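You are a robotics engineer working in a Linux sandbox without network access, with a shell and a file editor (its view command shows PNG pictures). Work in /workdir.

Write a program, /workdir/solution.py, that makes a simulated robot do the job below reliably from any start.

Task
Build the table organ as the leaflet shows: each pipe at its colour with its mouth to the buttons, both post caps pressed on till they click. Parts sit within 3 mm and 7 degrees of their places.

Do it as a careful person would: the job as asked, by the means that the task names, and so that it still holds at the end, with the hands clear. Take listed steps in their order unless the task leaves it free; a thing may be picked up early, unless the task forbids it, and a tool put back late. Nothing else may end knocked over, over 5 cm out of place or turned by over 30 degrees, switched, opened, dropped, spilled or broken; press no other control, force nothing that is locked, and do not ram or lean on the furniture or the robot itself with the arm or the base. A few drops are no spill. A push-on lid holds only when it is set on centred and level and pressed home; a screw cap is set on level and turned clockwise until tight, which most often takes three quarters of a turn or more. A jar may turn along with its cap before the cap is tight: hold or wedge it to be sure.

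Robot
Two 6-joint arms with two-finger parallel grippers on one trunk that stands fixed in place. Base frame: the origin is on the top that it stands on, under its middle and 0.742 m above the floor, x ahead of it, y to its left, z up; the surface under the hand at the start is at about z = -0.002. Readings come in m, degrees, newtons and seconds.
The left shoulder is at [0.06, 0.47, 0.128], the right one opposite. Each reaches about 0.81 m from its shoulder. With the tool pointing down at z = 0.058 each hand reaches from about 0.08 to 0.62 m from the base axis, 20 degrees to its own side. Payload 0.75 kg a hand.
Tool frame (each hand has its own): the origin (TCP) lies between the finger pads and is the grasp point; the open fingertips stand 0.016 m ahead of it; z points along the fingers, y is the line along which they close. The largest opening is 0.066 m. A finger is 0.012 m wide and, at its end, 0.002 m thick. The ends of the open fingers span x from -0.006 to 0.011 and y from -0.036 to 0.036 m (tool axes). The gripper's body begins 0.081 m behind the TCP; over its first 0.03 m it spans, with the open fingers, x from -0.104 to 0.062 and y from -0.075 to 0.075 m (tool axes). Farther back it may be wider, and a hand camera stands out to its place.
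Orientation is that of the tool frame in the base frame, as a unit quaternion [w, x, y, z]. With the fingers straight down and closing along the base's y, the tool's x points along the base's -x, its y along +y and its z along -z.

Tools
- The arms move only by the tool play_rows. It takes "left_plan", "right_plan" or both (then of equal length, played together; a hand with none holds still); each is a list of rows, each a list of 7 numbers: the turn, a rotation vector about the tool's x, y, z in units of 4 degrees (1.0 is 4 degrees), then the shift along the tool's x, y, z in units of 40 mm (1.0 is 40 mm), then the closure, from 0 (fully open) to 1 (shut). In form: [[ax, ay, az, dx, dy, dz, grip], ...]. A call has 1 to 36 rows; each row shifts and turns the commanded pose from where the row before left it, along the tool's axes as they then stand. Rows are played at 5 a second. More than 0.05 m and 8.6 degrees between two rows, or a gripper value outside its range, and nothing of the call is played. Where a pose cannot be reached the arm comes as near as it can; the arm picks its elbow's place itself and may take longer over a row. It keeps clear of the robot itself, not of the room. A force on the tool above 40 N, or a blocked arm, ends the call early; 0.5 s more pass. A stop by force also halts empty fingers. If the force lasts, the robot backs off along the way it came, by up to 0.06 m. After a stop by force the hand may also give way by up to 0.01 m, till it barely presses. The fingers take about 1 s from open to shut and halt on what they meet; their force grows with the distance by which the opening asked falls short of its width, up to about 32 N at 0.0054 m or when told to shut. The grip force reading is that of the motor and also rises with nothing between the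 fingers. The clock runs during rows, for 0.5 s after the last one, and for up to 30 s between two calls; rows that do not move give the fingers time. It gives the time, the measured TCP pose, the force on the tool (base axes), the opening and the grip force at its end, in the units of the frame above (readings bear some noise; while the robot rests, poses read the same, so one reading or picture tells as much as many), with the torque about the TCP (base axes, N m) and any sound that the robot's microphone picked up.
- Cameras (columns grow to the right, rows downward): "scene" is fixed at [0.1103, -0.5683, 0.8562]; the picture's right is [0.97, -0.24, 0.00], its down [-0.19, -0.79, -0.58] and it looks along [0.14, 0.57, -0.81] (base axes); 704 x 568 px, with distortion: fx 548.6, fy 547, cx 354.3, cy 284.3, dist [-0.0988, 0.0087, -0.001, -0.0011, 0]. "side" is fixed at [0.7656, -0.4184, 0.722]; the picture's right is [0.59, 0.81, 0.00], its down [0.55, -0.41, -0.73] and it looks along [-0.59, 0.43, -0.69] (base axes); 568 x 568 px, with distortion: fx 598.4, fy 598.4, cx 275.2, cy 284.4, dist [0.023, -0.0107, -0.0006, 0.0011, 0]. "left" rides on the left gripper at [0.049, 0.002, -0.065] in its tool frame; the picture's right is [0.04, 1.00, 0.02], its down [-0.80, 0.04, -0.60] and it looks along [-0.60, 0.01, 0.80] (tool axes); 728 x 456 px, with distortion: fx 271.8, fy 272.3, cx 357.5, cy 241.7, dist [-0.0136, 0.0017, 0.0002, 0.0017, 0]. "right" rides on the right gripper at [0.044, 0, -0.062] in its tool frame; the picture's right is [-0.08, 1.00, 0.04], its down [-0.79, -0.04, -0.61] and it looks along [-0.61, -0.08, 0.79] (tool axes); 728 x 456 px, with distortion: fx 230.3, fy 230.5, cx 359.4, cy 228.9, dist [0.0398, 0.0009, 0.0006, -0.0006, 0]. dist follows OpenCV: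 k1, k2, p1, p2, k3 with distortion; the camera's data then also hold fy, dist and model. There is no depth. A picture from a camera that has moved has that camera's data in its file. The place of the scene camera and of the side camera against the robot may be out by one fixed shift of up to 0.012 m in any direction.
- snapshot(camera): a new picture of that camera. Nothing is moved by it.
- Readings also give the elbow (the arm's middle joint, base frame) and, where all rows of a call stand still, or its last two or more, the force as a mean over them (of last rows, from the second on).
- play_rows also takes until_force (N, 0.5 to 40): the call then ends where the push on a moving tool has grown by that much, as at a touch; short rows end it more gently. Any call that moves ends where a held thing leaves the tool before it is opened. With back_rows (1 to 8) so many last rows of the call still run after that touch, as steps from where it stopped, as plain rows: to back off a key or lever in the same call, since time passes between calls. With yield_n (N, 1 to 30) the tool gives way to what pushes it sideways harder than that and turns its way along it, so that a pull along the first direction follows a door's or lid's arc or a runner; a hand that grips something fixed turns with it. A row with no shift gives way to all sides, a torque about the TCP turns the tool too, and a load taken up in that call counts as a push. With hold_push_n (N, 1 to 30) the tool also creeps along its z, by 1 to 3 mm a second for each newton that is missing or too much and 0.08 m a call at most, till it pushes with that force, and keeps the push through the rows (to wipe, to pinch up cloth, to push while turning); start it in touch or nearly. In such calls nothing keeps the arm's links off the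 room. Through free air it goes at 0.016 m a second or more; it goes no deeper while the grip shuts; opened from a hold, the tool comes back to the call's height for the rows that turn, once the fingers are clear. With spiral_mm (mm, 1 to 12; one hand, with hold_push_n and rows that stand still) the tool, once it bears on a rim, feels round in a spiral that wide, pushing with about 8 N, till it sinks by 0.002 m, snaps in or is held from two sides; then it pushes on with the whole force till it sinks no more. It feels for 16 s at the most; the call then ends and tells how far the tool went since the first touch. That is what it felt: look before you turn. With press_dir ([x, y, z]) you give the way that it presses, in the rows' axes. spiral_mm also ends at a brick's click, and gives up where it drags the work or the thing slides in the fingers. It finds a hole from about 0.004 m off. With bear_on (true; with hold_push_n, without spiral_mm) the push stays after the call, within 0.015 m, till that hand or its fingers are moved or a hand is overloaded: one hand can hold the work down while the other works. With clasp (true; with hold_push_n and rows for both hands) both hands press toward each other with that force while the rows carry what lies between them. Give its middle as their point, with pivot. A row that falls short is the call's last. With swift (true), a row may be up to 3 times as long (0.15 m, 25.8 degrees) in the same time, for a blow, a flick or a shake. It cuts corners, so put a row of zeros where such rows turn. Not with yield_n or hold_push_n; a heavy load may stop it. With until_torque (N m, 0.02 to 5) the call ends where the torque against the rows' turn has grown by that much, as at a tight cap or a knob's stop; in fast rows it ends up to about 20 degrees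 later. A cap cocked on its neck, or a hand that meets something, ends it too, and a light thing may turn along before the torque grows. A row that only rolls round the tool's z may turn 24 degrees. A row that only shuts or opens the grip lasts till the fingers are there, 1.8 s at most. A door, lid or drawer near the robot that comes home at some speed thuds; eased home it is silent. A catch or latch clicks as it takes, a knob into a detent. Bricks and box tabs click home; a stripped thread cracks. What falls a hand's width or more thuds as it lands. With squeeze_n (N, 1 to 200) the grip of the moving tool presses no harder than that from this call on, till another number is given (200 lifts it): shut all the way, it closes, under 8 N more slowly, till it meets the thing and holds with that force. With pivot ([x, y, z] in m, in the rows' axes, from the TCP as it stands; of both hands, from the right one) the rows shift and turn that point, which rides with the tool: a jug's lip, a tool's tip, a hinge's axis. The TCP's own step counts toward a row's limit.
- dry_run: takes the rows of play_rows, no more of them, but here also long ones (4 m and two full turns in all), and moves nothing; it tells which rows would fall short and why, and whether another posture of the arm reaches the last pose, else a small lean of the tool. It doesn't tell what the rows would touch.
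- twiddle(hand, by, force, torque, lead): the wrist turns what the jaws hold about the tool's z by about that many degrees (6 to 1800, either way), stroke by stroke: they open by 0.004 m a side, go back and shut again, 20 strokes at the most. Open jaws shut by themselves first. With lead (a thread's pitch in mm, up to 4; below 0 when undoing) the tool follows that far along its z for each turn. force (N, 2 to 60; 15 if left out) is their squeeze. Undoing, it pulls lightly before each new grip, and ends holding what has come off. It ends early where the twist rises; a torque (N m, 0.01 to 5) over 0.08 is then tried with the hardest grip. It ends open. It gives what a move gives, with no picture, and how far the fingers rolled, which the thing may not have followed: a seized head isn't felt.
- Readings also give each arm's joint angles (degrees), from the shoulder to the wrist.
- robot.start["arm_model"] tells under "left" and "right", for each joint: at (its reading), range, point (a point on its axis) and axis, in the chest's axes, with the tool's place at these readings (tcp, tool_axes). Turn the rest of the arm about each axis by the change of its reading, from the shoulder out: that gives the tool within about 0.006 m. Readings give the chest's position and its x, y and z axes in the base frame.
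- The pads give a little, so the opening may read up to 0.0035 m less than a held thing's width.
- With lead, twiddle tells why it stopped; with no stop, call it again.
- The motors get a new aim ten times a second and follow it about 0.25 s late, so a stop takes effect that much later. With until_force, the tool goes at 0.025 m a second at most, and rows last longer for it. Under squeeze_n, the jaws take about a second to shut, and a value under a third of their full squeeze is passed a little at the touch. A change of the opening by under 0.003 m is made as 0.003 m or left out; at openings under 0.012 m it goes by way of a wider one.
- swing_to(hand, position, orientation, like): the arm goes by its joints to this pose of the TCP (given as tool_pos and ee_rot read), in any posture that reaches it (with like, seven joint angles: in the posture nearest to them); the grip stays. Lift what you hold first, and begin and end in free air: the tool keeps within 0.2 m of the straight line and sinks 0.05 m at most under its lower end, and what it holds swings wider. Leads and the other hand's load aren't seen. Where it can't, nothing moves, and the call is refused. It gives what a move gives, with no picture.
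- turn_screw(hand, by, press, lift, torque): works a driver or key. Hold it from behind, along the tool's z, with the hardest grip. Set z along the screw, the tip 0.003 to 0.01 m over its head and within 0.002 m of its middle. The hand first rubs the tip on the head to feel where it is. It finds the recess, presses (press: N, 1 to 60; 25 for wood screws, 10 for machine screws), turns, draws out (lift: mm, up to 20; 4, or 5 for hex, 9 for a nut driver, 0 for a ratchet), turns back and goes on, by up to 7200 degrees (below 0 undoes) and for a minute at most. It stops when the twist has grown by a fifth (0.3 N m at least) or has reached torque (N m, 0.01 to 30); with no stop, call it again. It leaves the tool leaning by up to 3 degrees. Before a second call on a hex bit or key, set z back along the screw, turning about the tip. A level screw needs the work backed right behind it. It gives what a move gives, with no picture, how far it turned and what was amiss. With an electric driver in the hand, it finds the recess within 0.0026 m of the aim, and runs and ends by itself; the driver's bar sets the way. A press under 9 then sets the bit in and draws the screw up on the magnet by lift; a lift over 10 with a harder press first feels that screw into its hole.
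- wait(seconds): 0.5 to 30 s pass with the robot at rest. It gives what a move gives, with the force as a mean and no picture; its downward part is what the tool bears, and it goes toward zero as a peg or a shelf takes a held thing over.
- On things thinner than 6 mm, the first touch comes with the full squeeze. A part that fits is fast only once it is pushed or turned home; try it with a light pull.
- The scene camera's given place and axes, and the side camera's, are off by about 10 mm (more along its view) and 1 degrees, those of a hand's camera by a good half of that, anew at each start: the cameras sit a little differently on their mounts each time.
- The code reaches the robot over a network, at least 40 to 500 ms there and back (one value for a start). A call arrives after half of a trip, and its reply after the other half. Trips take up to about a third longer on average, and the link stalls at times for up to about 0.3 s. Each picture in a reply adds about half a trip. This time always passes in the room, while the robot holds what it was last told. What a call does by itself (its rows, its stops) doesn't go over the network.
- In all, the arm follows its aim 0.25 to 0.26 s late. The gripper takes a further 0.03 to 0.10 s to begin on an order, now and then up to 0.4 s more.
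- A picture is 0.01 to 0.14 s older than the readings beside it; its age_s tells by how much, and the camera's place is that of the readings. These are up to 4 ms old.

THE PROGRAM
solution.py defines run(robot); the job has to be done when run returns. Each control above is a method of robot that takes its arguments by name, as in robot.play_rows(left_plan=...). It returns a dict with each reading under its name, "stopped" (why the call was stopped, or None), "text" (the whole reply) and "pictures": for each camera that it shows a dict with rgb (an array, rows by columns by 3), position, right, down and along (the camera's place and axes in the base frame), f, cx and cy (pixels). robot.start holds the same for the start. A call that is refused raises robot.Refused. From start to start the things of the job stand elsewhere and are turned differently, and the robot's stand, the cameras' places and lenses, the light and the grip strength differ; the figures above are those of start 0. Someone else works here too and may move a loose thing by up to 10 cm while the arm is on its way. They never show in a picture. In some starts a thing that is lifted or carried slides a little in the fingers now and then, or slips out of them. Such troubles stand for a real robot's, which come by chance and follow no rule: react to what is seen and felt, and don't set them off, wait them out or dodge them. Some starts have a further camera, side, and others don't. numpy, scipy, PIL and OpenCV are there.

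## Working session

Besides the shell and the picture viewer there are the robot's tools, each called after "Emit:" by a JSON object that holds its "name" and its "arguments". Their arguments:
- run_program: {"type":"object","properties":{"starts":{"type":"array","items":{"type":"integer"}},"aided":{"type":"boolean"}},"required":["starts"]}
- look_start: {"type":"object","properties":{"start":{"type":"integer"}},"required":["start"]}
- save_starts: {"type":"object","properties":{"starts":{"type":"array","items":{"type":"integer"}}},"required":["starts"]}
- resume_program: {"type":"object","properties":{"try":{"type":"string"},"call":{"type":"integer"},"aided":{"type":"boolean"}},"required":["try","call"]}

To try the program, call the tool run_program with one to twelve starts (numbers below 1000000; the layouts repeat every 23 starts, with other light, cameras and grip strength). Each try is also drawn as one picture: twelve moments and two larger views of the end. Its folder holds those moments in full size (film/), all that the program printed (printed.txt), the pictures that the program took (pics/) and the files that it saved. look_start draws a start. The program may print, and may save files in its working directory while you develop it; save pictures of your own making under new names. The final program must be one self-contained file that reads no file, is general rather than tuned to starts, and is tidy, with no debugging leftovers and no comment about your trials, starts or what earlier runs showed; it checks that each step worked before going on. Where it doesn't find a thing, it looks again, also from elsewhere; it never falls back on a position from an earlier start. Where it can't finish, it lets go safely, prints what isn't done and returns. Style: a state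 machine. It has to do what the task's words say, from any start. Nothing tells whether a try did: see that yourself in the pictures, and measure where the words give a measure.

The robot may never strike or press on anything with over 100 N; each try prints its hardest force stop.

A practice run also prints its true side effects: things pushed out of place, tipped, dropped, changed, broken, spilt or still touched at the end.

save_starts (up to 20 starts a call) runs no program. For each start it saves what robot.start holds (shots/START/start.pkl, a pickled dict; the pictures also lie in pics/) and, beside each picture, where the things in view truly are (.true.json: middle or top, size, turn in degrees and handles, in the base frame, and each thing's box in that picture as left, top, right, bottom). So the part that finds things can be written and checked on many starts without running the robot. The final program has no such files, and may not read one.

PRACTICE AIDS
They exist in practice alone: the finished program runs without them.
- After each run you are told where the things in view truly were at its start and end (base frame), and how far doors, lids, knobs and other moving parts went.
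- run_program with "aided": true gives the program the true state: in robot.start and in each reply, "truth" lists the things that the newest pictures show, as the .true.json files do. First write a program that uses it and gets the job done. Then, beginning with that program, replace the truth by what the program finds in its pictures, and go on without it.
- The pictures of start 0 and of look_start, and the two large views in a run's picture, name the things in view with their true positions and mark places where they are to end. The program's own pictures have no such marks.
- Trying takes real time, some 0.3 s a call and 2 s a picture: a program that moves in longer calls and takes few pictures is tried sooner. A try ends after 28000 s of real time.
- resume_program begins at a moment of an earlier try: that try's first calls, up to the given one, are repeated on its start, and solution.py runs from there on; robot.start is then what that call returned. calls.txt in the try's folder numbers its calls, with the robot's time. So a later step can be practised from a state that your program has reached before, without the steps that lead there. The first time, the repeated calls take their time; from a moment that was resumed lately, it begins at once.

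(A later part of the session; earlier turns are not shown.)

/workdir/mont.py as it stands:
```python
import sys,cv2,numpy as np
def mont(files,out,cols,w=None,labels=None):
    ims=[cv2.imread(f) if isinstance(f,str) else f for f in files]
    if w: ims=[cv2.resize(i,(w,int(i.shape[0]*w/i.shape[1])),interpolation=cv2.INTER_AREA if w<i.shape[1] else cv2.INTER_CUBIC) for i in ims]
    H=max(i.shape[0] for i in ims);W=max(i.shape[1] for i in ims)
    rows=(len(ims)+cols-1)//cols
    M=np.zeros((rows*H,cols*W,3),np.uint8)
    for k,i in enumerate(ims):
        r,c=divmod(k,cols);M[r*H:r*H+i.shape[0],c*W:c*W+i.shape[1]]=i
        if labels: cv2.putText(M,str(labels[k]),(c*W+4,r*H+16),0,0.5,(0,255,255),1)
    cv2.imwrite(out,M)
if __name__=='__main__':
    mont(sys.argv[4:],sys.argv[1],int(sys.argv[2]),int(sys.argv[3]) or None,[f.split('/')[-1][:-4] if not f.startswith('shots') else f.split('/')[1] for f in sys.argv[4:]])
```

```bash
cd /workdir && md5sum solution.py tmp/final_b.py && wc -l solution.py && ls && ls runs 2>/dev/null | tail -5
```

```text
f6d7ef62cc2e8e101a30b09b1f2172b2  solution.py
f6d7ef62cc2e8e101a30b09b1f2172b2  tmp/final_b.py
2452 solution.py
build.py
dev
exp
lg
lib.py
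mont.py
pics
py
runs
sb
shots
solution.py
src
start0
tmp
034_start121
034_start122
034_start124
034_start125
034_start126
```

Emit:
{"name": "run_program", "arguments": {"starts": [20,21,22,127,128,129,130,131,132,133,134,135]}}

```text
start 20: the program ran to its end; ended at 1873 s after 963 calls; force stops 0; side effects: none; picture: runs/035_start20/film.png
truly, at the start (base frame, m): pipe rack middle [0.283, 0.006, 0.01], turned 91.0 degrees; red tipped pipe middle [0.504, -0.276, 0.089], turned 98.0 degrees; organ button middle [0.356, 0.188, 0.016], turned 145.0 degrees; orange tipped pipe middle [0.511, -0.328, 0.08], turned 2.0 degrees; organ button middle [0.376, 0.252, 0.016], turned -125.0 degrees; yellow tipped pipe middle [0.411, 0.389, 0.073], turned 98.0 degrees; organ button middle [0.362, 0.335, 0.016], turned -57.0 degrees; green tipped pipe middle [0.496, -0.223, 0.069], turned -173.0 degrees; organ button middle [0.37, 0.447, 0.008], turned -171.0 degrees; teal tipped pipe middle [0.426, 0.284, 0.063], turned 14.0 degrees; organ button middle [0.384, -0.185, 0.016], turned -13.0 degrees; blue tipped pipe middle [0.418, 0.336, 0.057], turned -79.0 degrees; organ button middle [0.448, -0.201, 0.016], turned 92.0 degrees; purple tipped pipe middle [0.433, 0.231, 0.052], turned 14.0 degrees; organ button middle [0.418, -0.281, 0.016], turned 27.0 degrees; white tipped pipe middle [0.489, -0.171, 0.049], turned -88.0 degrees
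truly, at the end (base frame, m): pipe rack middle [0.428, 0.025, 0.099], turned 99.0 degrees; red tipped pipe middle [0.413, 0.122, 0.121], turned -81.0 degrees; organ button middle [0.35, 0.084, 0.044], turned -139.0 degrees; orange tipped pipe middle [0.417, 0.095, 0.112], turned -81.0 degrees; organ button middle [0.354, 0.057, 0.044], turned -155.0 degrees; yellow tipped pipe middle [0.421, 0.067, 0.105], turned -81.0 degrees; organ button middle [0.359, 0.028, 0.044], turned -116.0 degrees; green tipped pipe middle [0.426, 0.039, 0.101], turned -81.0 degrees; organ button middle [0.346, 0.112, 0.044], turned -95.0 degrees; teal tipped pipe middle [0.43, 0.012, 0.094], turned -81.0 degrees; organ button middle [0.368, -0.026, 0.044], turned -132.0 degrees; blue tipped pipe middle [0.435, -0.016, 0.089], turned -81.0 degrees; organ button middle [0.376, -0.081, 0.044], turned 166.0 degrees; purple tipped pipe middle [0.439, -0.043, 0.084], turned -81.0 degrees; organ button middle [0.363, 0.001, 0.044], turned 88.0 degrees; white tipped pipe middle [0.444, -0.071, 0.081], turned -81.0 degrees
Setback: the right arm was stopped: stopped in row 4 (right hand): the held thing left the tool; the commanded pose is now the measured one
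Setback: the brass cap was not seen in its place
The organ is built.

start 21: the program ran to its end; ended at 1839 s after 918 calls; force stops 0; side effects: none; picture: runs/035_start21/film.png
truly, at the start (base frame, m): pipe rack middle [0.185, -0.017, 0.011], turned 92.0 degrees; red tipped pipe middle [0.392, -0.272, 0.088], turned 100.0 degrees; organ button middle [0.3, 0.164, 0.017], turned -99.0 degrees; orange tipped pipe middle [0.395, -0.324, 0.08], turned -2.0 degrees; organ button middle [0.251, 0.222, 0.017], turned 87.0 degrees; yellow tipped pipe middle [0.355, 0.229, 0.073], turned 10.0 degrees; organ button middle [0.305, 0.212, 0.017], turned 39.0 degrees; green tipped pipe middle [0.347, 0.333, 0.069], turned 94.0 degrees; organ button middle [0.312, 0.406, 0.009], turned -167.0 degrees; teal tipped pipe middle [0.359, 0.177, 0.062], turned 94.0 degrees; organ button middle [0.347, -0.198, 0.017], turned -7.0 degrees; blue tipped pipe middle [0.399, -0.376, 0.057], turned 94.0 degrees; organ button middle [0.338, -0.244, 0.017], turned -69.0 degrees; purple tipped pipe middle [0.388, -0.22, 0.052], turned 96.0 degrees; organ button middle [0.345, -0.305, 0.017], turned 86.0 degrees; white tipped pipe middle [0.351, 0.281, 0.049], turned -86.0 degrees
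truly, at the end (base frame, m): pipe rack middle [0.34, -0.023, 0.098], turned 95.0 degrees; red tipped pipe middle [0.333, 0.073, 0.12], turned -85.0 degrees; organ button middle [0.268, 0.04, 0.044], turned 7.0 degrees; orange tipped pipe middle [0.335, 0.045, 0.111], turned -85.0 degrees; organ button middle [0.273, -0.015, 0.044], turned 41.0 degrees; yellow tipped pipe middle [0.337, 0.018, 0.104], turned -85.0 degrees; organ button middle [0.27, 0.013, 0.044], turned 10.0 degrees; green tipped pipe middle [0.339, -0.01, 0.1], turned -86.0 degrees; organ button middle [0.266, 0.068, 0.044], turned 13.0 degrees; teal tipped pipe middle [0.341, -0.037, 0.094], turned -85.0 degrees; organ button middle [0.281, -0.124, 0.044], turned -7.0 degrees; blue tipped pipe middle [0.343, -0.064, 0.088], turned -85.0 degrees; organ button middle [0.279, -0.097, 0.044], turned -68.0 degrees; purple tipped pipe middle [0.345, -0.092, 0.083], turned -85.0 degrees; organ button middle [0.275, -0.043, 0.044], turned 146.0 degrees; white tipped pipe middle [0.348, -0.119, 0.08], turned -85.0 degrees
The organ is built.

start 22: the program ran to its end; ended at 2122 s after 912 calls; force stops 0; side effects: none; picture: runs/035_start22/film.png
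truly, at the start (base frame, m): pipe rack middle [0.265, -0.035, 0.014], turned 86.0 degrees; red tipped pipe middle [0.437, -0.375, 0.095], turned -7.0 degrees; organ button middle [0.43, 0.142, 0.02], turned 159.0 degrees; orange tipped pipe middle [0.434, -0.43, 0.086], turned 86.0 degrees; organ button middle [0.364, 0.209, 0.02], turned 155.0 degrees; yellow tipped pipe middle [0.441, -0.321, 0.078], turned 86.0 degrees; organ button middle [0.427, 0.286, 0.02], turned -71.0 degrees; green tipped pipe middle [0.473, 0.202, 0.074], turned 86.0 degrees; organ button middle [0.345, 0.379, 0.012], turned -57.0 degrees; teal tipped pipe middle [0.476, 0.257, 0.068], turned 80.0 degrees; organ button middle [0.335, -0.26, 0.02], turned 13.0 degrees; blue tipped pipe middle [0.444, -0.267, 0.062], turned -88.0 degrees; organ button middle [0.332, -0.314, 0.02], turned -23.0 degrees; purple tipped pipe middle [0.47, 0.148, 0.057], turned 86.0 degrees; organ button middle [0.393, -0.319, 0.02], turned 80.0 degrees; white tipped pipe middle [0.48, 0.311, 0.054], turned 86.0 degrees
truly, at the end (base frame, m): pipe rack middle [0.422, -0.056, 0.105], turned 87.0 degrees; red tipped pipe middle [0.428, 0.044, 0.127], turned -93.0 degrees; organ button middle [0.359, 0.048, 0.049], turned 113.0 degrees; orange tipped pipe middle [0.427, 0.016, 0.118], turned -93.0 degrees; organ button middle [0.354, -0.038, 0.049], turned 64.0 degrees; yellow tipped pipe middle [0.425, -0.013, 0.111], turned -93.0 degrees; organ button middle [0.356, -0.008, 0.049], turned -161.0 degrees; green tipped pipe middle [0.423, -0.042, 0.107], turned -93.0 degrees; organ button middle [0.358, 0.02, 0.049], turned -141.0 degrees; teal tipped pipe middle [0.422, -0.07, 0.1], turned -93.0 degrees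; organ button middle [0.351, -0.095, 0.049], turned -103.0 degrees; blue tipped pipe middle [0.42, -0.099, 0.095], turned -94.0 degrees; organ button middle [0.353, -0.066, 0.049], turned 76.0 degrees; purple tipped pipe middle [0.418, -0.127, 0.089], turned -93.0 degrees; organ button middle [0.349, -0.123, 0.049], turned 126.0 degrees; white tipped pipe middle [0.416, -0.156, 0.087], turned -93.0 degrees
The organ is built.

start 127: the program ran to its end; ended at 1843 s after 926 calls; force stops 0; side effects: none; picture: runs/035_start127/film.png
truly, at the start (base frame, m): pipe rack middle [0.269, 0.016, 0.013], turned 89.0 degrees; red tipped pipe middle [0.459, -0.336, 0.091], turned 88.0 degrees; organ button middle [0.36, 0.22, 0.019], turned 37.0 degrees; orange tipped pipe middle [0.466, 0.376, 0.082], turned 89.0 degrees; organ button middle [0.36, 0.273, 0.019], turned -91.0 degrees; yellow tipped pipe middle [0.46, -0.284, 0.076], turned -96.0 degrees; organ button middle [0.318, 0.344, 0.019], turned -71.0 degrees; green tipped pipe middle [0.465, 0.324, 0.072], turned -96.0 degrees; organ button middle [0.388, 0.408, 0.019], turned 59.0 degrees; teal tipped pipe middle [0.461, -0.18, 0.065], turned 89.0 degrees; organ button middle [0.338, -0.144, 0.019], turned 12.0 degrees; blue tipped pipe middle [0.465, 0.272, 0.06], turned 89.0 degrees; organ button middle [0.356, -0.231, 0.019], turned -54.0 degrees; purple tipped pipe middle [0.464, 0.219, 0.055], turned 89.0 degrees; organ button middle [0.337, -0.284, 0.019], turned -26.0 degrees; white tipped pipe middle [0.46, -0.232, 0.052], turned 174.0 degrees
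truly, at the end (base frame, m): pipe rack middle [0.428, 0.025, 0.101], turned 90.0 degrees; red tipped pipe middle [0.429, 0.121, 0.123], turned -90.0 degrees; organ button middle [0.362, 0.094, 0.047], turned 156.0 degrees; orange tipped pipe middle [0.429, 0.093, 0.114], turned -90.0 degrees; organ button middle [0.362, 0.067, 0.047], turned 148.0 degrees; yellow tipped pipe middle [0.428, 0.066, 0.107], turned -90.0 degrees; organ button middle [0.361, 0.039, 0.047], turned 80.0 degrees; green tipped pipe middle [0.428, 0.038, 0.103], turned -90.0 degrees; organ button middle [0.362, 0.121, 0.047], turned 104.0 degrees; teal tipped pipe middle [0.428, 0.011, 0.096], turned -90.0 degrees; organ button middle [0.361, -0.072, 0.047], turned -33.0 degrees; blue tipped pipe middle [0.428, -0.017, 0.091], turned -90.0 degrees; organ button middle [0.361, -0.017, 0.047], turned -173.0 degrees; purple tipped pipe middle [0.427, -0.044, 0.086], turned -90.0 degrees; organ button middle [0.362, 0.011, 0.047], turned -120.0 degrees; white tipped pipe middle [0.427, -0.071, 0.083], turned -90.0 degrees
The organ is built.

start 128: the program ran to its end; ended at 1761 s after 882 calls; force stops 0; side effects: none; picture: runs/035_start128/film.png
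truly, at the start (base frame, m): pipe rack middle [0.267, 0.023, 0.017], turned 92.0 degrees; red tipped pipe middle [0.45, -0.279, 0.095], turned -89.0 degrees; organ button middle [0.399, 0.198, 0.023], turned 95.0 degrees; orange tipped pipe middle [0.449, -0.226, 0.086], turned -5.0 degrees; organ button middle [0.321, 0.267, 0.023], turned -42.0 degrees; yellow tipped pipe middle [0.45, -0.331, 0.079], turned -83.0 degrees; organ button middle [0.372, 0.282, 0.023], turned 147.0 degrees; green tipped pipe middle [0.445, 0.226, 0.076], turned 91.0 degrees; organ button middle [0.388, 0.405, 0.023], turned -28.0 degrees; teal tipped pipe middle [0.449, -0.174, 0.069], turned -95.0 degrees; organ button middle [0.348, -0.152, 0.023], turned 0.0 degrees; blue tipped pipe middle [0.444, 0.33, 0.064], turned 0.0 degrees; organ button middle [0.373, -0.266, 0.023], turned -31.0 degrees; purple tipped pipe middle [0.444, 0.383, 0.059], turned 4.0 degrees; organ button middle [0.416, -0.31, 0.023], turned -54.0 degrees; white tipped pipe middle [0.445, 0.278, 0.056], turned 180.0 degrees
truly, at the end (base frame, m): pipe rack middle [0.413, 0.024, 0.105], turned 90.0 degrees; red tipped pipe middle [0.413, 0.121, 0.127], turned -90.0 degrees; organ button middle [0.346, 0.12, 0.051], turned 112.0 degrees; orange tipped pipe middle [0.413, 0.093, 0.118], turned -90.0 degrees; organ button middle [0.346, 0.037, 0.051], turned 106.0 degrees; yellow tipped pipe middle [0.412, 0.066, 0.111], turned -90.0 degrees; organ button middle [0.346, 0.065, 0.051], turned -123.0 degrees; green tipped pipe middle [0.413, 0.038, 0.107], turned -90.0 degrees; organ button middle [0.346, 0.093, 0.051], turned -87.0 degrees; teal tipped pipe middle [0.413, 0.01, 0.1], turned -90.0 degrees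; organ button middle [0.346, -0.018, 0.051], turned -76.0 degrees; blue tipped pipe middle [0.413, -0.018, 0.095], turned -90.0 degrees; organ button middle [0.346, 0.01, 0.051], turned 44.0 degrees; purple tipped pipe middle [0.414, -0.045, 0.09], turned -90.0 degrees; organ button middle [0.346, -0.045, 0.051], turned 6.0 degrees; white tipped pipe middle [0.414, -0.073, 0.087], turned -90.0 degrees
The organ is built.

start 129: the program ran to its end; ended at 2474 s after 1043 calls; force stops 0; side effects: none; picture: runs/035_start129/film.png
truly, at the start (base frame, m): pipe rack middle [0.246, 0.002, 0.019], turned 88.0 degrees; red tipped pipe middle [0.409, -0.263, 0.097], turned 85.0 degrees; organ button middle [0.376, 0.196, 0.025], turned -47.0 degrees; orange tipped pipe middle [0.4, -0.368, 0.088], turned 85.0 degrees; organ button middle [0.414, 0.221, 0.025], turned 159.0 degrees; yellow tipped pipe middle [0.464, 0.348, 0.081], turned -1.0 degrees; organ button middle [0.403, 0.274, 0.025], turned -167.0 degrees; green tipped pipe middle [0.405, -0.315, 0.077], turned 85.0 degrees; organ button middle [0.406, 0.369, 0.025], turned -46.0 degrees; teal tipped pipe middle [0.459, 0.295, 0.071], turned 85.0 degrees; organ button middle [0.382, -0.223, 0.025], turned 163.0 degrees; blue tipped pipe middle [0.45, 0.19, 0.065], turned 88.0 degrees; organ button middle [0.325, -0.27, 0.025], turned -174.0 degrees; purple tipped pipe middle [0.414, -0.21, 0.06], turned 178.0 degrees; organ button middle [0.38, -0.279, 0.025], turned 65.0 degrees; white tipped pipe middle [0.455, 0.243, 0.058], turned -89.0 degrees
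truly, at the end (base frame, m): pipe rack middle [0.401, -0.01, 0.107], turned 84.0 degrees; red tipped pipe middle [0.411, 0.087, 0.129], turned -96.0 degrees; organ button middle [0.338, 0.039, 0.053], turned 57.0 degrees; orange tipped pipe middle [0.408, 0.06, 0.12], turned -96.0 degrees; organ button middle [0.344, 0.094, 0.053], turned 84.0 degrees; yellow tipped pipe middle [0.405, 0.032, 0.113], turned -96.0 degrees; organ button middle [0.336, 0.011, 0.053], turned 162.0 degrees; green tipped pipe middle [0.403, 0.004, 0.109], turned -96.0 degrees; organ button middle [0.341, 0.067, 0.053], turned -107.0 degrees; teal tipped pipe middle [0.4, -0.024, 0.102], turned -96.0 degrees; organ button middle [0.327, -0.072, 0.053], turned 178.0 degrees; blue tipped pipe middle [0.306, 0.05, 0.016], turned 174.0 degrees; organ button middle [0.333, -0.016, 0.053], turned 36.0 degrees; purple tipped pipe middle [0.394, -0.079, 0.092], turned -96.0 degrees; organ button middle [0.33, -0.044, 0.053], turned 64.0 degrees; white tipped pipe middle [0.391, -0.106, 0.089], turned -97.0 degrees
Setback: the brass cap was not seen in its place
Setback: the teal pipe was not seen in its place
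Setback: the teal pipe was not seen in its place
Setback: the right arm was stopped: stopped in row 7 (right hand): the held thing left the tool; the commanded pose is now the measured one
Setback: the blue pipe cannot be taken where it is
Setback: the blue pipe cannot be taken where it is
Setback: the blue pipe cannot be taken where it is
Setback: the blue pipe cannot be taken where it is
Setback: the blue pipe cannot be taken where it is
Setback: the blue pipe cannot be taken where it is
Setback: the blue pipe cannot be taken where it is
Setback: the blue pipe cannot be taken where it is
Setback: the blue pipe cannot be taken where it is
Setback: the blue pipe cannot be taken where it is
Not done: blue pipe

start 130: the program ran to its end; ended at 1864 s after 920 calls; force stops 0; side effects: none; picture: runs/035_start130/film.png
truly, at the start (base frame, m): pipe rack middle [0.252, -0.045, 0.011], turned 86.0 degrees; red tipped pipe middle [0.421, -0.303, 0.087], turned 1.0 degrees; organ button middle [0.369, 0.169, 0.017], turned 57.0 degrees; orange tipped pipe middle [0.415, -0.405, 0.078], turned 86.0 degrees; organ button middle [0.42, 0.214, 0.017], turned -42.0 degrees; yellow tipped pipe middle [0.451, 0.137, 0.072], turned 86.0 degrees; organ button middle [0.356, 0.246, 0.017], turned -94.0 degrees; green tipped pipe middle [0.458, 0.239, 0.068], turned 86.0 degrees; organ button middle [0.318, 0.322, 0.017], turned 37.0 degrees; teal tipped pipe middle [0.418, -0.354, 0.061], turned -2.0 degrees; organ button middle [0.349, -0.245, 0.017], turned 81.0 degrees; blue tipped pipe middle [0.454, 0.188, 0.056], turned 86.0 degrees; organ button middle [0.384, -0.286, 0.017], turned -145.0 degrees; purple tipped pipe middle [0.461, 0.29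, 0.051], turned 179.0 degrees; organ button middle [0.36, -0.368, 0.017], turned 23.0 degrees; white tipped pipe middle [0.425, -0.252, 0.049], turned 2.0 degrees
truly, at the end (base frame, m): pipe rack middle [0.399, -0.059, 0.096], turned 85.0 degrees; red tipped pipe middle [0.407, 0.035, 0.118], turned -95.0 degrees; organ button middle [0.337, -0.013, 0.044], turned -4.0 degrees; orange tipped pipe middle [0.405, 0.009, 0.109], turned -95.0 degrees; organ button middle [0.342, 0.04, 0.044], turned -147.0 degrees; yellow tipped pipe middle [0.402, -0.018, 0.102], turned -95.0 degrees; organ button middle [0.335, -0.04, 0.044], turned -170.0 degrees; green tipped pipe middle [0.4, -0.046, 0.098], turned -95.0 degrees; organ button middle [0.34, 0.013, 0.044], turned 155.0 degrees; teal tipped pipe middle [0.398, -0.072, 0.092], turned -95.0 degrees; organ button middle [0.331, -0.094, 0.044], turned -26.0 degrees; blue tipped pipe middle [0.395, -0.099, 0.087], turned -95.0 degrees; organ button middle [0.329, -0.12, 0.044], turned 94.0 degrees; purple tipped pipe middle [0.394, -0.126, 0.082], turned -95.0 degrees; organ button middle [0.333, -0.067, 0.044], turned 82.0 degrees; white tipped pipe middle [0.392, -0.153, 0.079], turned -94.0 degrees
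The organ is built.

start 131: the program ran to its end; ended at 2031 s after 879 calls; force stops 0; side effects: none; picture: runs/035_start131/film.png
truly, at the start (base frame, m): pipe rack middle [0.235, -0.024, 0.013], turned 94.0 degrees; red tipped pipe middle [0.462, -0.262, 0.093], turned -79.0 degrees; organ button middle [0.323, 0.175, 0.019], turned -157.0 degrees; orange tipped pipe middle [0.375, 0.197, 0.084], turned -75.0 degrees; organ button middle [0.237, 0.192, 0.019], turned -112.0 degrees; yellow tipped pipe middle [0.354, 0.303, 0.077], turned -84.0 degrees; organ button middle [0.283, 0.274, 0.019], turned 151.0 degrees; green tipped pipe middle [0.482, -0.368, 0.073], turned 101.0 degrees; organ button middle [0.281, 0.323, 0.019], turned -153.0 degrees; teal tipped pipe middle [0.472, -0.315, 0.066], turned 106.0 degrees; organ button middle [0.346, -0.229, 0.019], turned -47.0 degrees; blue tipped pipe middle [0.344, 0.357, 0.061], turned 101.0 degrees; organ button middle [0.319, -0.262, 0.019], turned 84.0 degrees; purple tipped pipe middle [0.364, 0.25, 0.055], turned 12.0 degrees; organ button middle [0.402, -0.352, 0.019], turned 60.0 degrees; white tipped pipe middle [0.452, -0.209, 0.053], turned 101.0 degrees
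truly, at the end (base frame, m): pipe rack middle [0.38, -0.011, 0.103], turned 100.0 degrees; red tipped pipe middle [0.362, 0.087, 0.126], turned -80.0 degrees; organ button middle [0.295, 0.075, 0.048], turned 141.0 degrees; orange tipped pipe middle [0.368, 0.059, 0.117], turned -80.0 degrees; organ button middle [0.31, -0.009, 0.048], turned -158.0 degrees; yellow tipped pipe middle [0.372, 0.031, 0.11], turned -80.0 degrees; organ button middle [0.304, 0.019, 0.048], turned 89.0 degrees; green tipped pipe middle [0.378, 0.003, 0.105], turned -80.0 degrees; organ button middle [0.3, 0.047, 0.048], turned 146.0 degrees; teal tipped pipe middle [0.382, -0.025, 0.099], turned -80.0 degrees; organ button middle [0.325, -0.093, 0.048], turned -167.0 degrees; blue tipped pipe middle [0.387, -0.053, 0.093], turned -80.0 degrees; organ button middle [0.315, -0.038, 0.048], turned -34.0 degrees; purple tipped pipe middle [0.393, -0.081, 0.088], turned -80.0 degrees; organ button middle [0.32, -0.066, 0.048], turned 151.0 degrees; white tipped pipe middle [0.398, -0.109, 0.085], turned -80.0 degrees
The organ is built.

start 132: the program ran to its end; ended at 1643 s after 864 calls; force stops 0; side effects: none; picture: runs/035_start132/film.png
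truly, at the start (base frame, m): pipe rack middle [0.227, -0.028, 0.014], turned 99.0 degrees; red tipped pipe middle [0.473, -0.311, 0.096], turned 99.0 degrees; organ button middle [0.347, 0.171, 0.021], turned -71.0 degrees; orange tipped pipe middle [0.481, -0.365, 0.086], turned 99.0 degrees; organ button middle [0.311, 0.249, 0.021], turned -31.0 degrees; yellow tipped pipe middle [0.392, 0.209, 0.079], turned -75.0 degrees; organ button middle [0.229, 0.28, 0.021], turned -89.0 degrees; green tipped pipe middle [0.366, 0.371, 0.075], turned -75.0 degrees; organ button middle [0.302, 0.354, 0.021], turned 24.0 degrees; teal tipped pipe middle [0.456, -0.203, 0.068], turned 105.0 degrees; organ button middle [0.43, -0.173, 0.021], turned -134.0 degrees; blue tipped pipe middle [0.464, -0.257, 0.063], turned -177.0 degrees; organ button middle [0.4, -0.239, 0.021], turned 175.0 degrees; purple tipped pipe middle [0.383, 0.263, 0.057], turned 15.0 degrees; organ button middle [0.405, -0.33, 0.021], turned -48.0 degrees; white tipped pipe middle [0.375, 0.317, 0.055], turned 99.0 degrees
truly, at the end (base frame, m): pipe rack middle [0.39, 0.0, 0.105], turned 98.0 degrees; red tipped pipe middle [0.375, 0.1, 0.128], turned -81.0 degrees; organ button middle [0.306, 0.09, 0.049], turned 50.0 degrees; orange tipped pipe middle [0.379, 0.072, 0.119], turned -81.0 degrees; organ button middle [0.315, 0.033, 0.049], turned 119.0 degrees; yellow tipped pipe middle [0.383, 0.043, 0.112], turned -81.0 degrees; organ button middle [0.319, 0.004, 0.049], turned 76.0 degrees; green tipped pipe middle [0.388, 0.015, 0.108], turned -82.0 degrees; organ button middle [0.31, 0.062, 0.049], turned -36.0 degrees; teal tipped pipe middle [0.391, -0.014, 0.101], turned -81.0 degrees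; organ button middle [0.336, -0.109, 0.049], turned -180.0 degrees; blue tipped pipe middle [0.396, -0.042, 0.096], turned -81.0 degrees; organ button middle [0.328, -0.053, 0.049], turned 86.0 degrees; purple tipped pipe middle [0.401, -0.07, 0.09], turned -82.0 degrees; organ button middle [0.323, -0.024, 0.049], turned 56.0 degrees; white tipped pipe middle [0.405, -0.099, 0.087], turned -82.0 degrees
The organ is built.

start 133: the program ran to its end; ended at 1810 s after 930 calls; force stops 0; side effects: none; picture: runs/035_start133/film.png
truly, at the start (base frame, m): pipe rack middle [0.237, -0.028, 0.013], turned 92.0 degrees; red tipped pipe middle [0.43, -0.217, 0.09], turned -82.0 degrees; organ button middle [0.356, 0.173, 0.019], turned -8.0 degrees; orange tipped pipe middle [0.416, 0.174, 0.081], turned -90.0 degrees; organ button middle [0.289, 0.224, 0.019], turned -66.0 degrees; yellow tipped pipe middle [0.432, -0.269, 0.074], turned 92.0 degrees; organ button middle [0.357, 0.246, 0.019], turned 112.0 degrees; green tipped pipe middle [0.436, -0.371, 0.07], turned 92.0 degrees; organ button middle [0.336, 0.341, 0.019], turned -87.0 degrees; teal tipped pipe middle [0.412, 0.277, 0.064], turned 94.0 degrees; organ button middle [0.328, -0.221, 0.019], turned 152.0 degrees; blue tipped pipe middle [0.41, 0.328, 0.059], turned 93.0 degrees; organ button middle [0.392, -0.246, 0.019], turned 178.0 degrees; purple tipped pipe middle [0.414, 0.225, 0.054], turned 92.0 degrees; organ button middle [0.314, -0.316, 0.019], turned 32.0 degrees; white tipped pipe middle [0.434, -0.32, 0.051], turned 92.0 degrees
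truly, at the end (base frame, m): pipe rack middle [0.387, -0.026, 0.099], turned 92.0 degrees; red tipped pipe middle [0.384, 0.068, 0.12], turned -88.0 degrees; organ button middle [0.319, 0.039, 0.046], turned -52.0 degrees; orange tipped pipe middle [0.384, 0.041, 0.112], turned -88.0 degrees; organ button middle [0.322, -0.016, 0.046], turned 85.0 degrees; yellow tipped pipe middle [0.385, 0.014, 0.105], turned -88.0 degrees; organ button middle [0.32, 0.011, 0.046], turned 69.0 degrees; green tipped pipe middle [0.387, -0.013, 0.101], turned -88.0 degrees; organ button middle [0.318, 0.065, 0.046], turned 153.0 degrees; teal tipped pipe middle [0.388, -0.04, 0.095], turned -88.0 degrees; organ button middle [0.325, -0.097, 0.046], turned 31.0 degrees; blue tipped pipe middle [0.389, -0.067, 0.09], turned -88.0 degrees; organ button middle [0.326, -0.124, 0.046], turned 178.0 degrees; purple tipped pipe middle [0.391, -0.093, 0.084], turned -88.0 degrees; organ button middle [0.323, -0.043, 0.046], turned 137.0 degrees; white tipped pipe middle [0.391, -0.121, 0.082], turned -87.0 degrees
Setback: the brass cap was not seen in its place
Setback: no way was found to bring the white button to its seat
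Setback: no way was found to bring the white button to its seat
Setback: no way was found to bring the white button to its seat
Setback: the white button was not seen in its place
The organ is built.

start 134: the program ran to its end; ended at 1982 s after 906 calls; force stops 0; side effects: none; picture: runs/035_start134/film.png
truly, at the start (base frame, m): pipe rack middle [0.275, 0.018, 0.01], turned 83.0 degrees; red tipped pipe middle [0.445, -0.216, 0.087], turned 84.0 degrees; organ button middle [0.44, 0.194, 0.016], turned -29.0 degrees; orange tipped pipe middle [0.435, -0.321, 0.079], turned -90.0 degrees; organ button middle [0.413, 0.235, 0.016], turned -150.0 degrees; yellow tipped pipe middle [0.43, -0.373, 0.072], turned -90.0 degrees; organ button middle [0.344, 0.283, 0.016], turned 96.0 degrees; green tipped pipe middle [0.49, 0.233, 0.068], turned -9.0 degrees; organ button middle [0.407, 0.424, 0.008], turned -144.0 degrees; teal tipped pipe middle [0.501, 0.337, 0.061], turned 84.0 degrees; organ button middle [0.341, -0.206, 0.016], turned 76.0 degrees; blue tipped pipe middle [0.44, -0.269, 0.056], turned 88.0 degrees; organ button middle [0.383, -0.265, 0.016], turned -122.0 degrees; purple tipped pipe middle [0.485, 0.181, 0.051], turned 84.0 degrees; organ button middle [0.364, -0.316, 0.016], turned -50.0 degrees; white tipped pipe middle [0.496, 0.285, 0.048], turned 84.0 degrees
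truly, at the end (base frame, m): pipe rack middle [0.434, -0.012, 0.097], turned 86.0 degrees; red tipped pipe middle [0.441, 0.085, 0.119], turned -94.0 degrees; organ button middle [0.373, 0.063, 0.043], turned -27.0 degrees; orange tipped pipe middle [0.439, 0.058, 0.11], turned -94.0 degrees; organ button middle [0.371, 0.036, 0.043], turned -59.0 degrees; yellow tipped pipe middle [0.437, 0.03, 0.103], turned -94.0 degrees; organ button middle [0.369, 0.008, 0.043], turned 38.0 degrees; green tipped pipe middle [0.435, 0.003, 0.099], turned -94.0 degrees; organ button middle [0.375, 0.09, 0.043], turned 54.0 degrees; teal tipped pipe middle [0.433, -0.025, 0.093], turned -94.0 degrees; organ button middle [0.362, -0.075, 0.043], turned -38.0 degrees; blue tipped pipe middle [0.431, -0.052, 0.087], turned -94.0 degrees; organ button middle [0.364, -0.047, 0.043], turned -76.0 degrees; purple tipped pipe middle [0.428, -0.08, 0.082], turned -94.0 degrees; organ button middle [0.367, -0.019, 0.043], turned -154.0 degrees; white tipped pipe middle [0.426, -0.107, 0.08], turned -95.0 degrees
The organ is built.

start 135: the program ran to its end; ended at 1801 s after 938 calls; force stops 0; side effects: none; picture: runs/035_start135/film.png
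truly, at the start (base frame, m): pipe rack middle [0.283, 0.006, 0.01], turned 91.0 degrees; red tipped pipe middle [0.503, -0.276, 0.089], turned 98.0 degrees; organ button middle [0.356, 0.188, 0.016], turned 145.0 degrees; orange tipped pipe middle [0.511, -0.329, 0.08], turned 2.0 degrees; organ button middle [0.377, 0.252, 0.016], turned -125.0 degrees; yellow tipped pipe middle [0.411, 0.389, 0.073], turned 98.0 degrees; organ button middle [0.362, 0.335, 0.016], turned -57.0 degrees; green tipped pipe middle [0.496, -0.223, 0.069], turned -173.0 degrees; organ button middle [0.37, 0.447, 0.008], turned -171.0 degrees; teal tipped pipe middle [0.426, 0.284, 0.063], turned 14.0 degrees; organ button middle [0.384, -0.185, 0.016], turned -13.0 degrees; blue tipped pipe middle [0.419, 0.336, 0.057], turned -79.0 degrees; organ button middle [0.448, -0.201, 0.016], turned 92.0 degrees; purple tipped pipe middle [0.433, 0.231, 0.052], turned 14.0 degrees; organ button middle [0.418, -0.281, 0.016], turned 27.0 degrees; white tipped pipe middle [0.489, -0.171, 0.049], turned -88.0 degrees
truly, at the end (base frame, m): pipe rack middle [0.429, 0.027, 0.099], turned 99.0 degrees; red tipped pipe middle [0.414, 0.123, 0.121], turned -81.0 degrees; organ button middle [0.352, 0.086, 0.044], turned -123.0 degrees; orange tipped pipe middle [0.418, 0.095, 0.112], turned -81.0 degrees; organ button middle [0.356, 0.058, 0.044], turned -155.0 degrees; yellow tipped pipe middle [0.423, 0.068, 0.105], turned -81.0 degrees; organ button middle [0.36, 0.031, 0.044], turned -116.0 degrees; green tipped pipe middle [0.427, 0.04, 0.101], turned -81.0 degrees; organ button middle [0.347, 0.114, 0.044], turned -19.0 degrees; teal tipped pipe middle [0.431, 0.013, 0.094], turned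 -81.0 degrees; organ button middle [0.368, -0.026, 0.044], turned -137.0 degrees; blue tipped pipe middle [0.436, -0.015, 0.089], turned -81.0 degrees; organ button middle [0.377, -0.081, 0.044], turned 167.0 degrees; purple tipped pipe middle [0.439, -0.043, 0.084], turned -81.0 degrees; organ button middle [0.364, 0.002, 0.044], turned -77.0 degrees; white tipped pipe middle [0.443, -0.071, 0.081], turned -81.0 degrees
Setback: the fingers missed the blue pipe
Setback: the fingers missed the blue pipe
The organ is built.
```

```bash
cd /workdir && cat dev/ends2.py && python3 dev/ends2.py 035 11 && ls runs/035_start129 runs/035_start129/film
```

```text
# ends2.py RUNPREFIX : the last scene frame of each try, cropped round the organ
import sys,glob,cv2,numpy as np; sys.path.insert(0,'/workdir')
from mont import mont
ims=[];lab=[]
for d in sorted(glob.glob(f'/workdir/runs/{sys.argv[1]}_*')):
    I=cv2.imread(sorted(glob.glob(f'{d}/film/*'))[int(sys.argv[2])]); H=cv2.cvtColor(I,cv2.COLOR_BGR2HSV)
    m=cv2.GaussianBlur(np.float32((H[...,0]>4)&(H[...,0]<16)&(H[...,1]>165)),(0,0),25); m[:170]=0; m[:,:260]=0; m[:,520:]=0; m[430:]=0
    y,x=np.unravel_index(m.argmax(),m.shape); y=max(y,160); x=max(x,130)
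    ims.append((255*(I[y-160:y+80,x-120:x+120]/255.)**.75).astype(np.uint8)); lab.append(d.split('start')[-1])
mont(ims,'/workdir/tmp/m.png',4,440,lab)
runs/035_start129:
calls.txt
film
film.png
pics
printed.txt
solution.py

runs/035_start129/film:
00_0s.png
01_72s.png
02_127s.png
03_213s.png
04_351s.png
05_536s.png
06_879s.png
07_1097s.png
08_1356s.png
09_1674s.png
10_2070s.png
11_2474s.png
```

View /workdir/runs/035_start129/film.png

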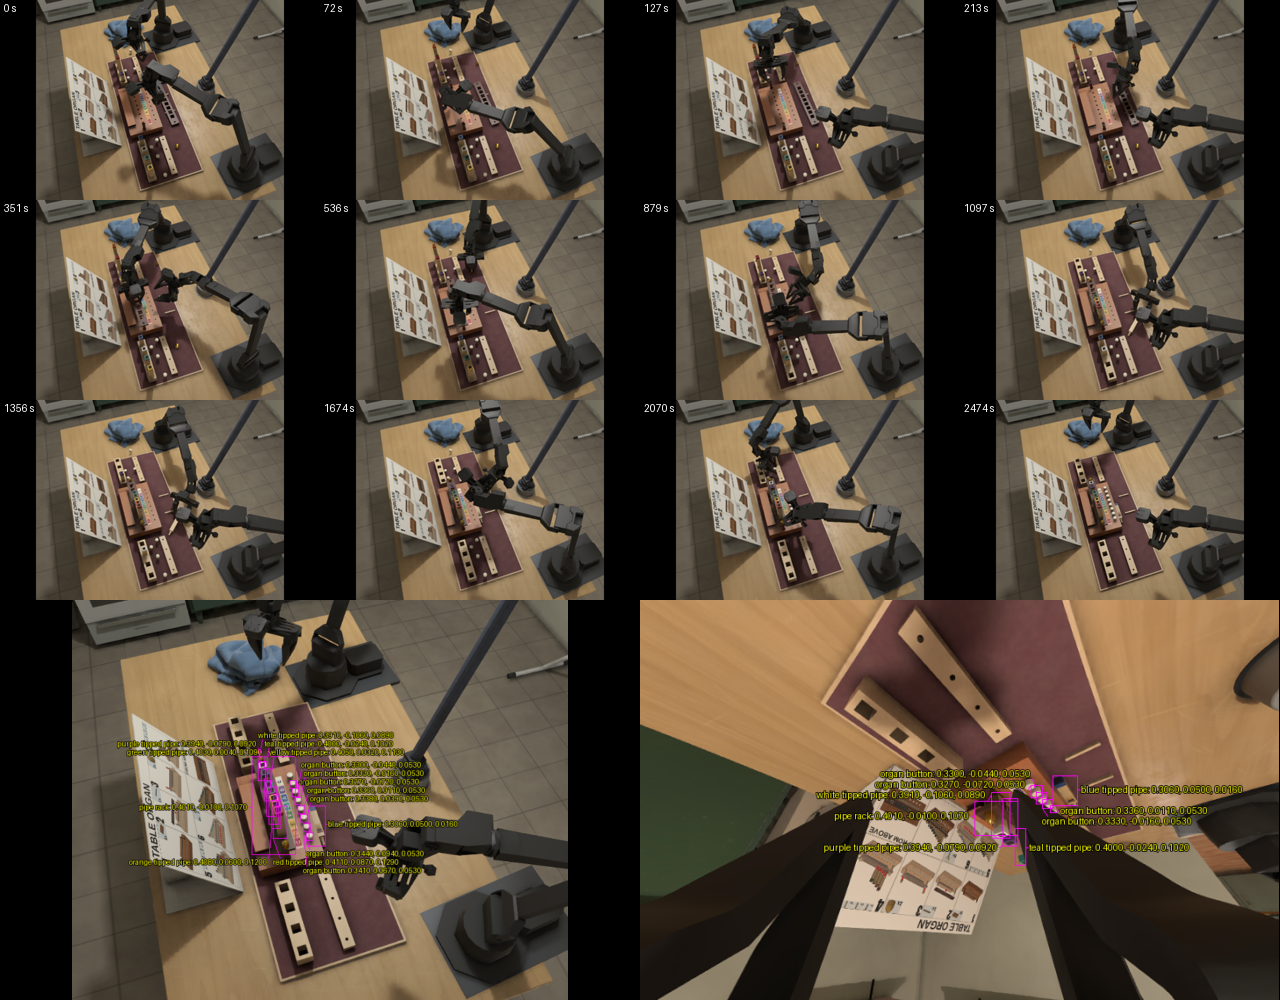

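View /workdir/tmp/m.png

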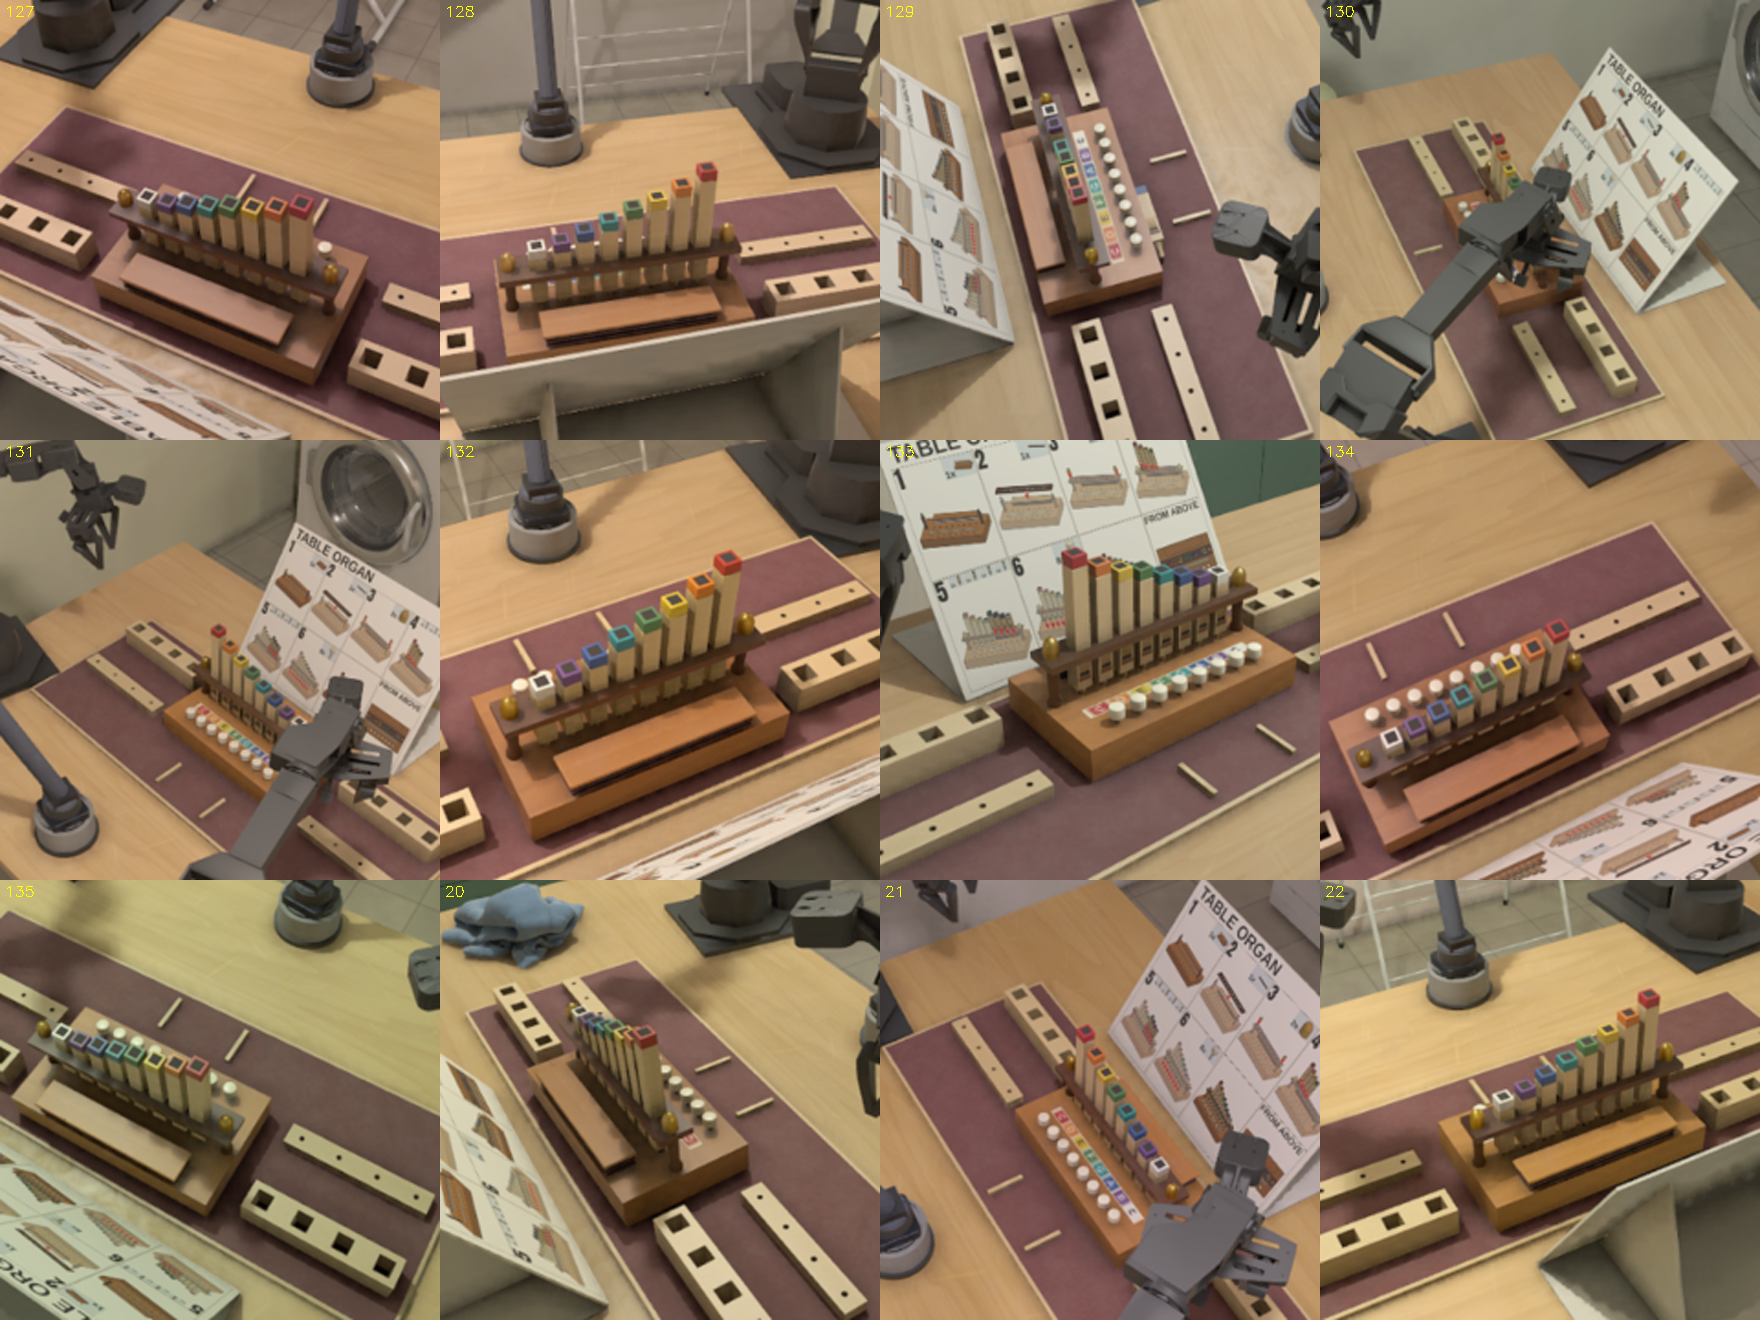

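```bash
cd /workdir && cat dev/sbp.py; cat runs/035_start129/printed.txt; grep -n "left the tool" runs/035_start129/calls.txt | head; ls runs/035_start129/pics | wc -l; wc -l src/*
```

```text
# sbp.py RUN... : the pictures just before and after each recover of a plain try
import sys,glob
for r in sys.argv[1:]:
    d=f'/workdir/runs/{r}'; P=sorted((int(f.split('/')[-1].split('_')[0]),f.split('_')[-1][0]) for f in glob.glob(d+'/pics/*.png'))
    W=[int(l.split()[0]) for l in open(d+'/calls.txt') if ' wait' in l][1:]; T=[l.strip()[9:70] for l in open(d+'/printed.txt') if l.startswith('Setback')]
    for w,t in zip(W,T): print(r,w,t,['%d%s'%p for p in P if p[0]<w][-3:],['%d%s'%p for p in P if p[0]>w][:3])
Setback: the brass cap was not seen in its place
Setback: the teal pipe was not seen in its place
Setback: the teal pipe was not seen in its place
Setback: the right arm was stopped: stopped in row 7 (right hand): the held thing left the tool; the commanded pose is now the measured one
Setback: the blue pipe cannot be taken where it is
Setback: the blue pipe cannot be taken where it is
Setback: the blue pipe cannot be taken where it is
Setback: the blue pipe cannot be taken where it is
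Setback: the blue pipe cannot be taken where it is
Setback: the blue pipe cannot be taken where it is
Setback: the blue pipe cannot be taken where it is
Setback: the blue pipe cannot be taken where it is
Setback: the blue pipe cannot be taken where it is
Setback: the blue pipe cannot be taken where it is
Not done: blue pipe
608
   157 src/10_geometry.py
   336 src/20_arm.py
   405 src/30_kit.py
    87 src/40_paths.py
   194 src/50_view.py
   116 src/55_calibration.py
    75 src/60_fit.py
   217 src/65_find.py
   104 src/70_crew.py
   218 src/75_plan.py
   248 src/80_hands.py
   273 src/90_job.py
  2430 total
```

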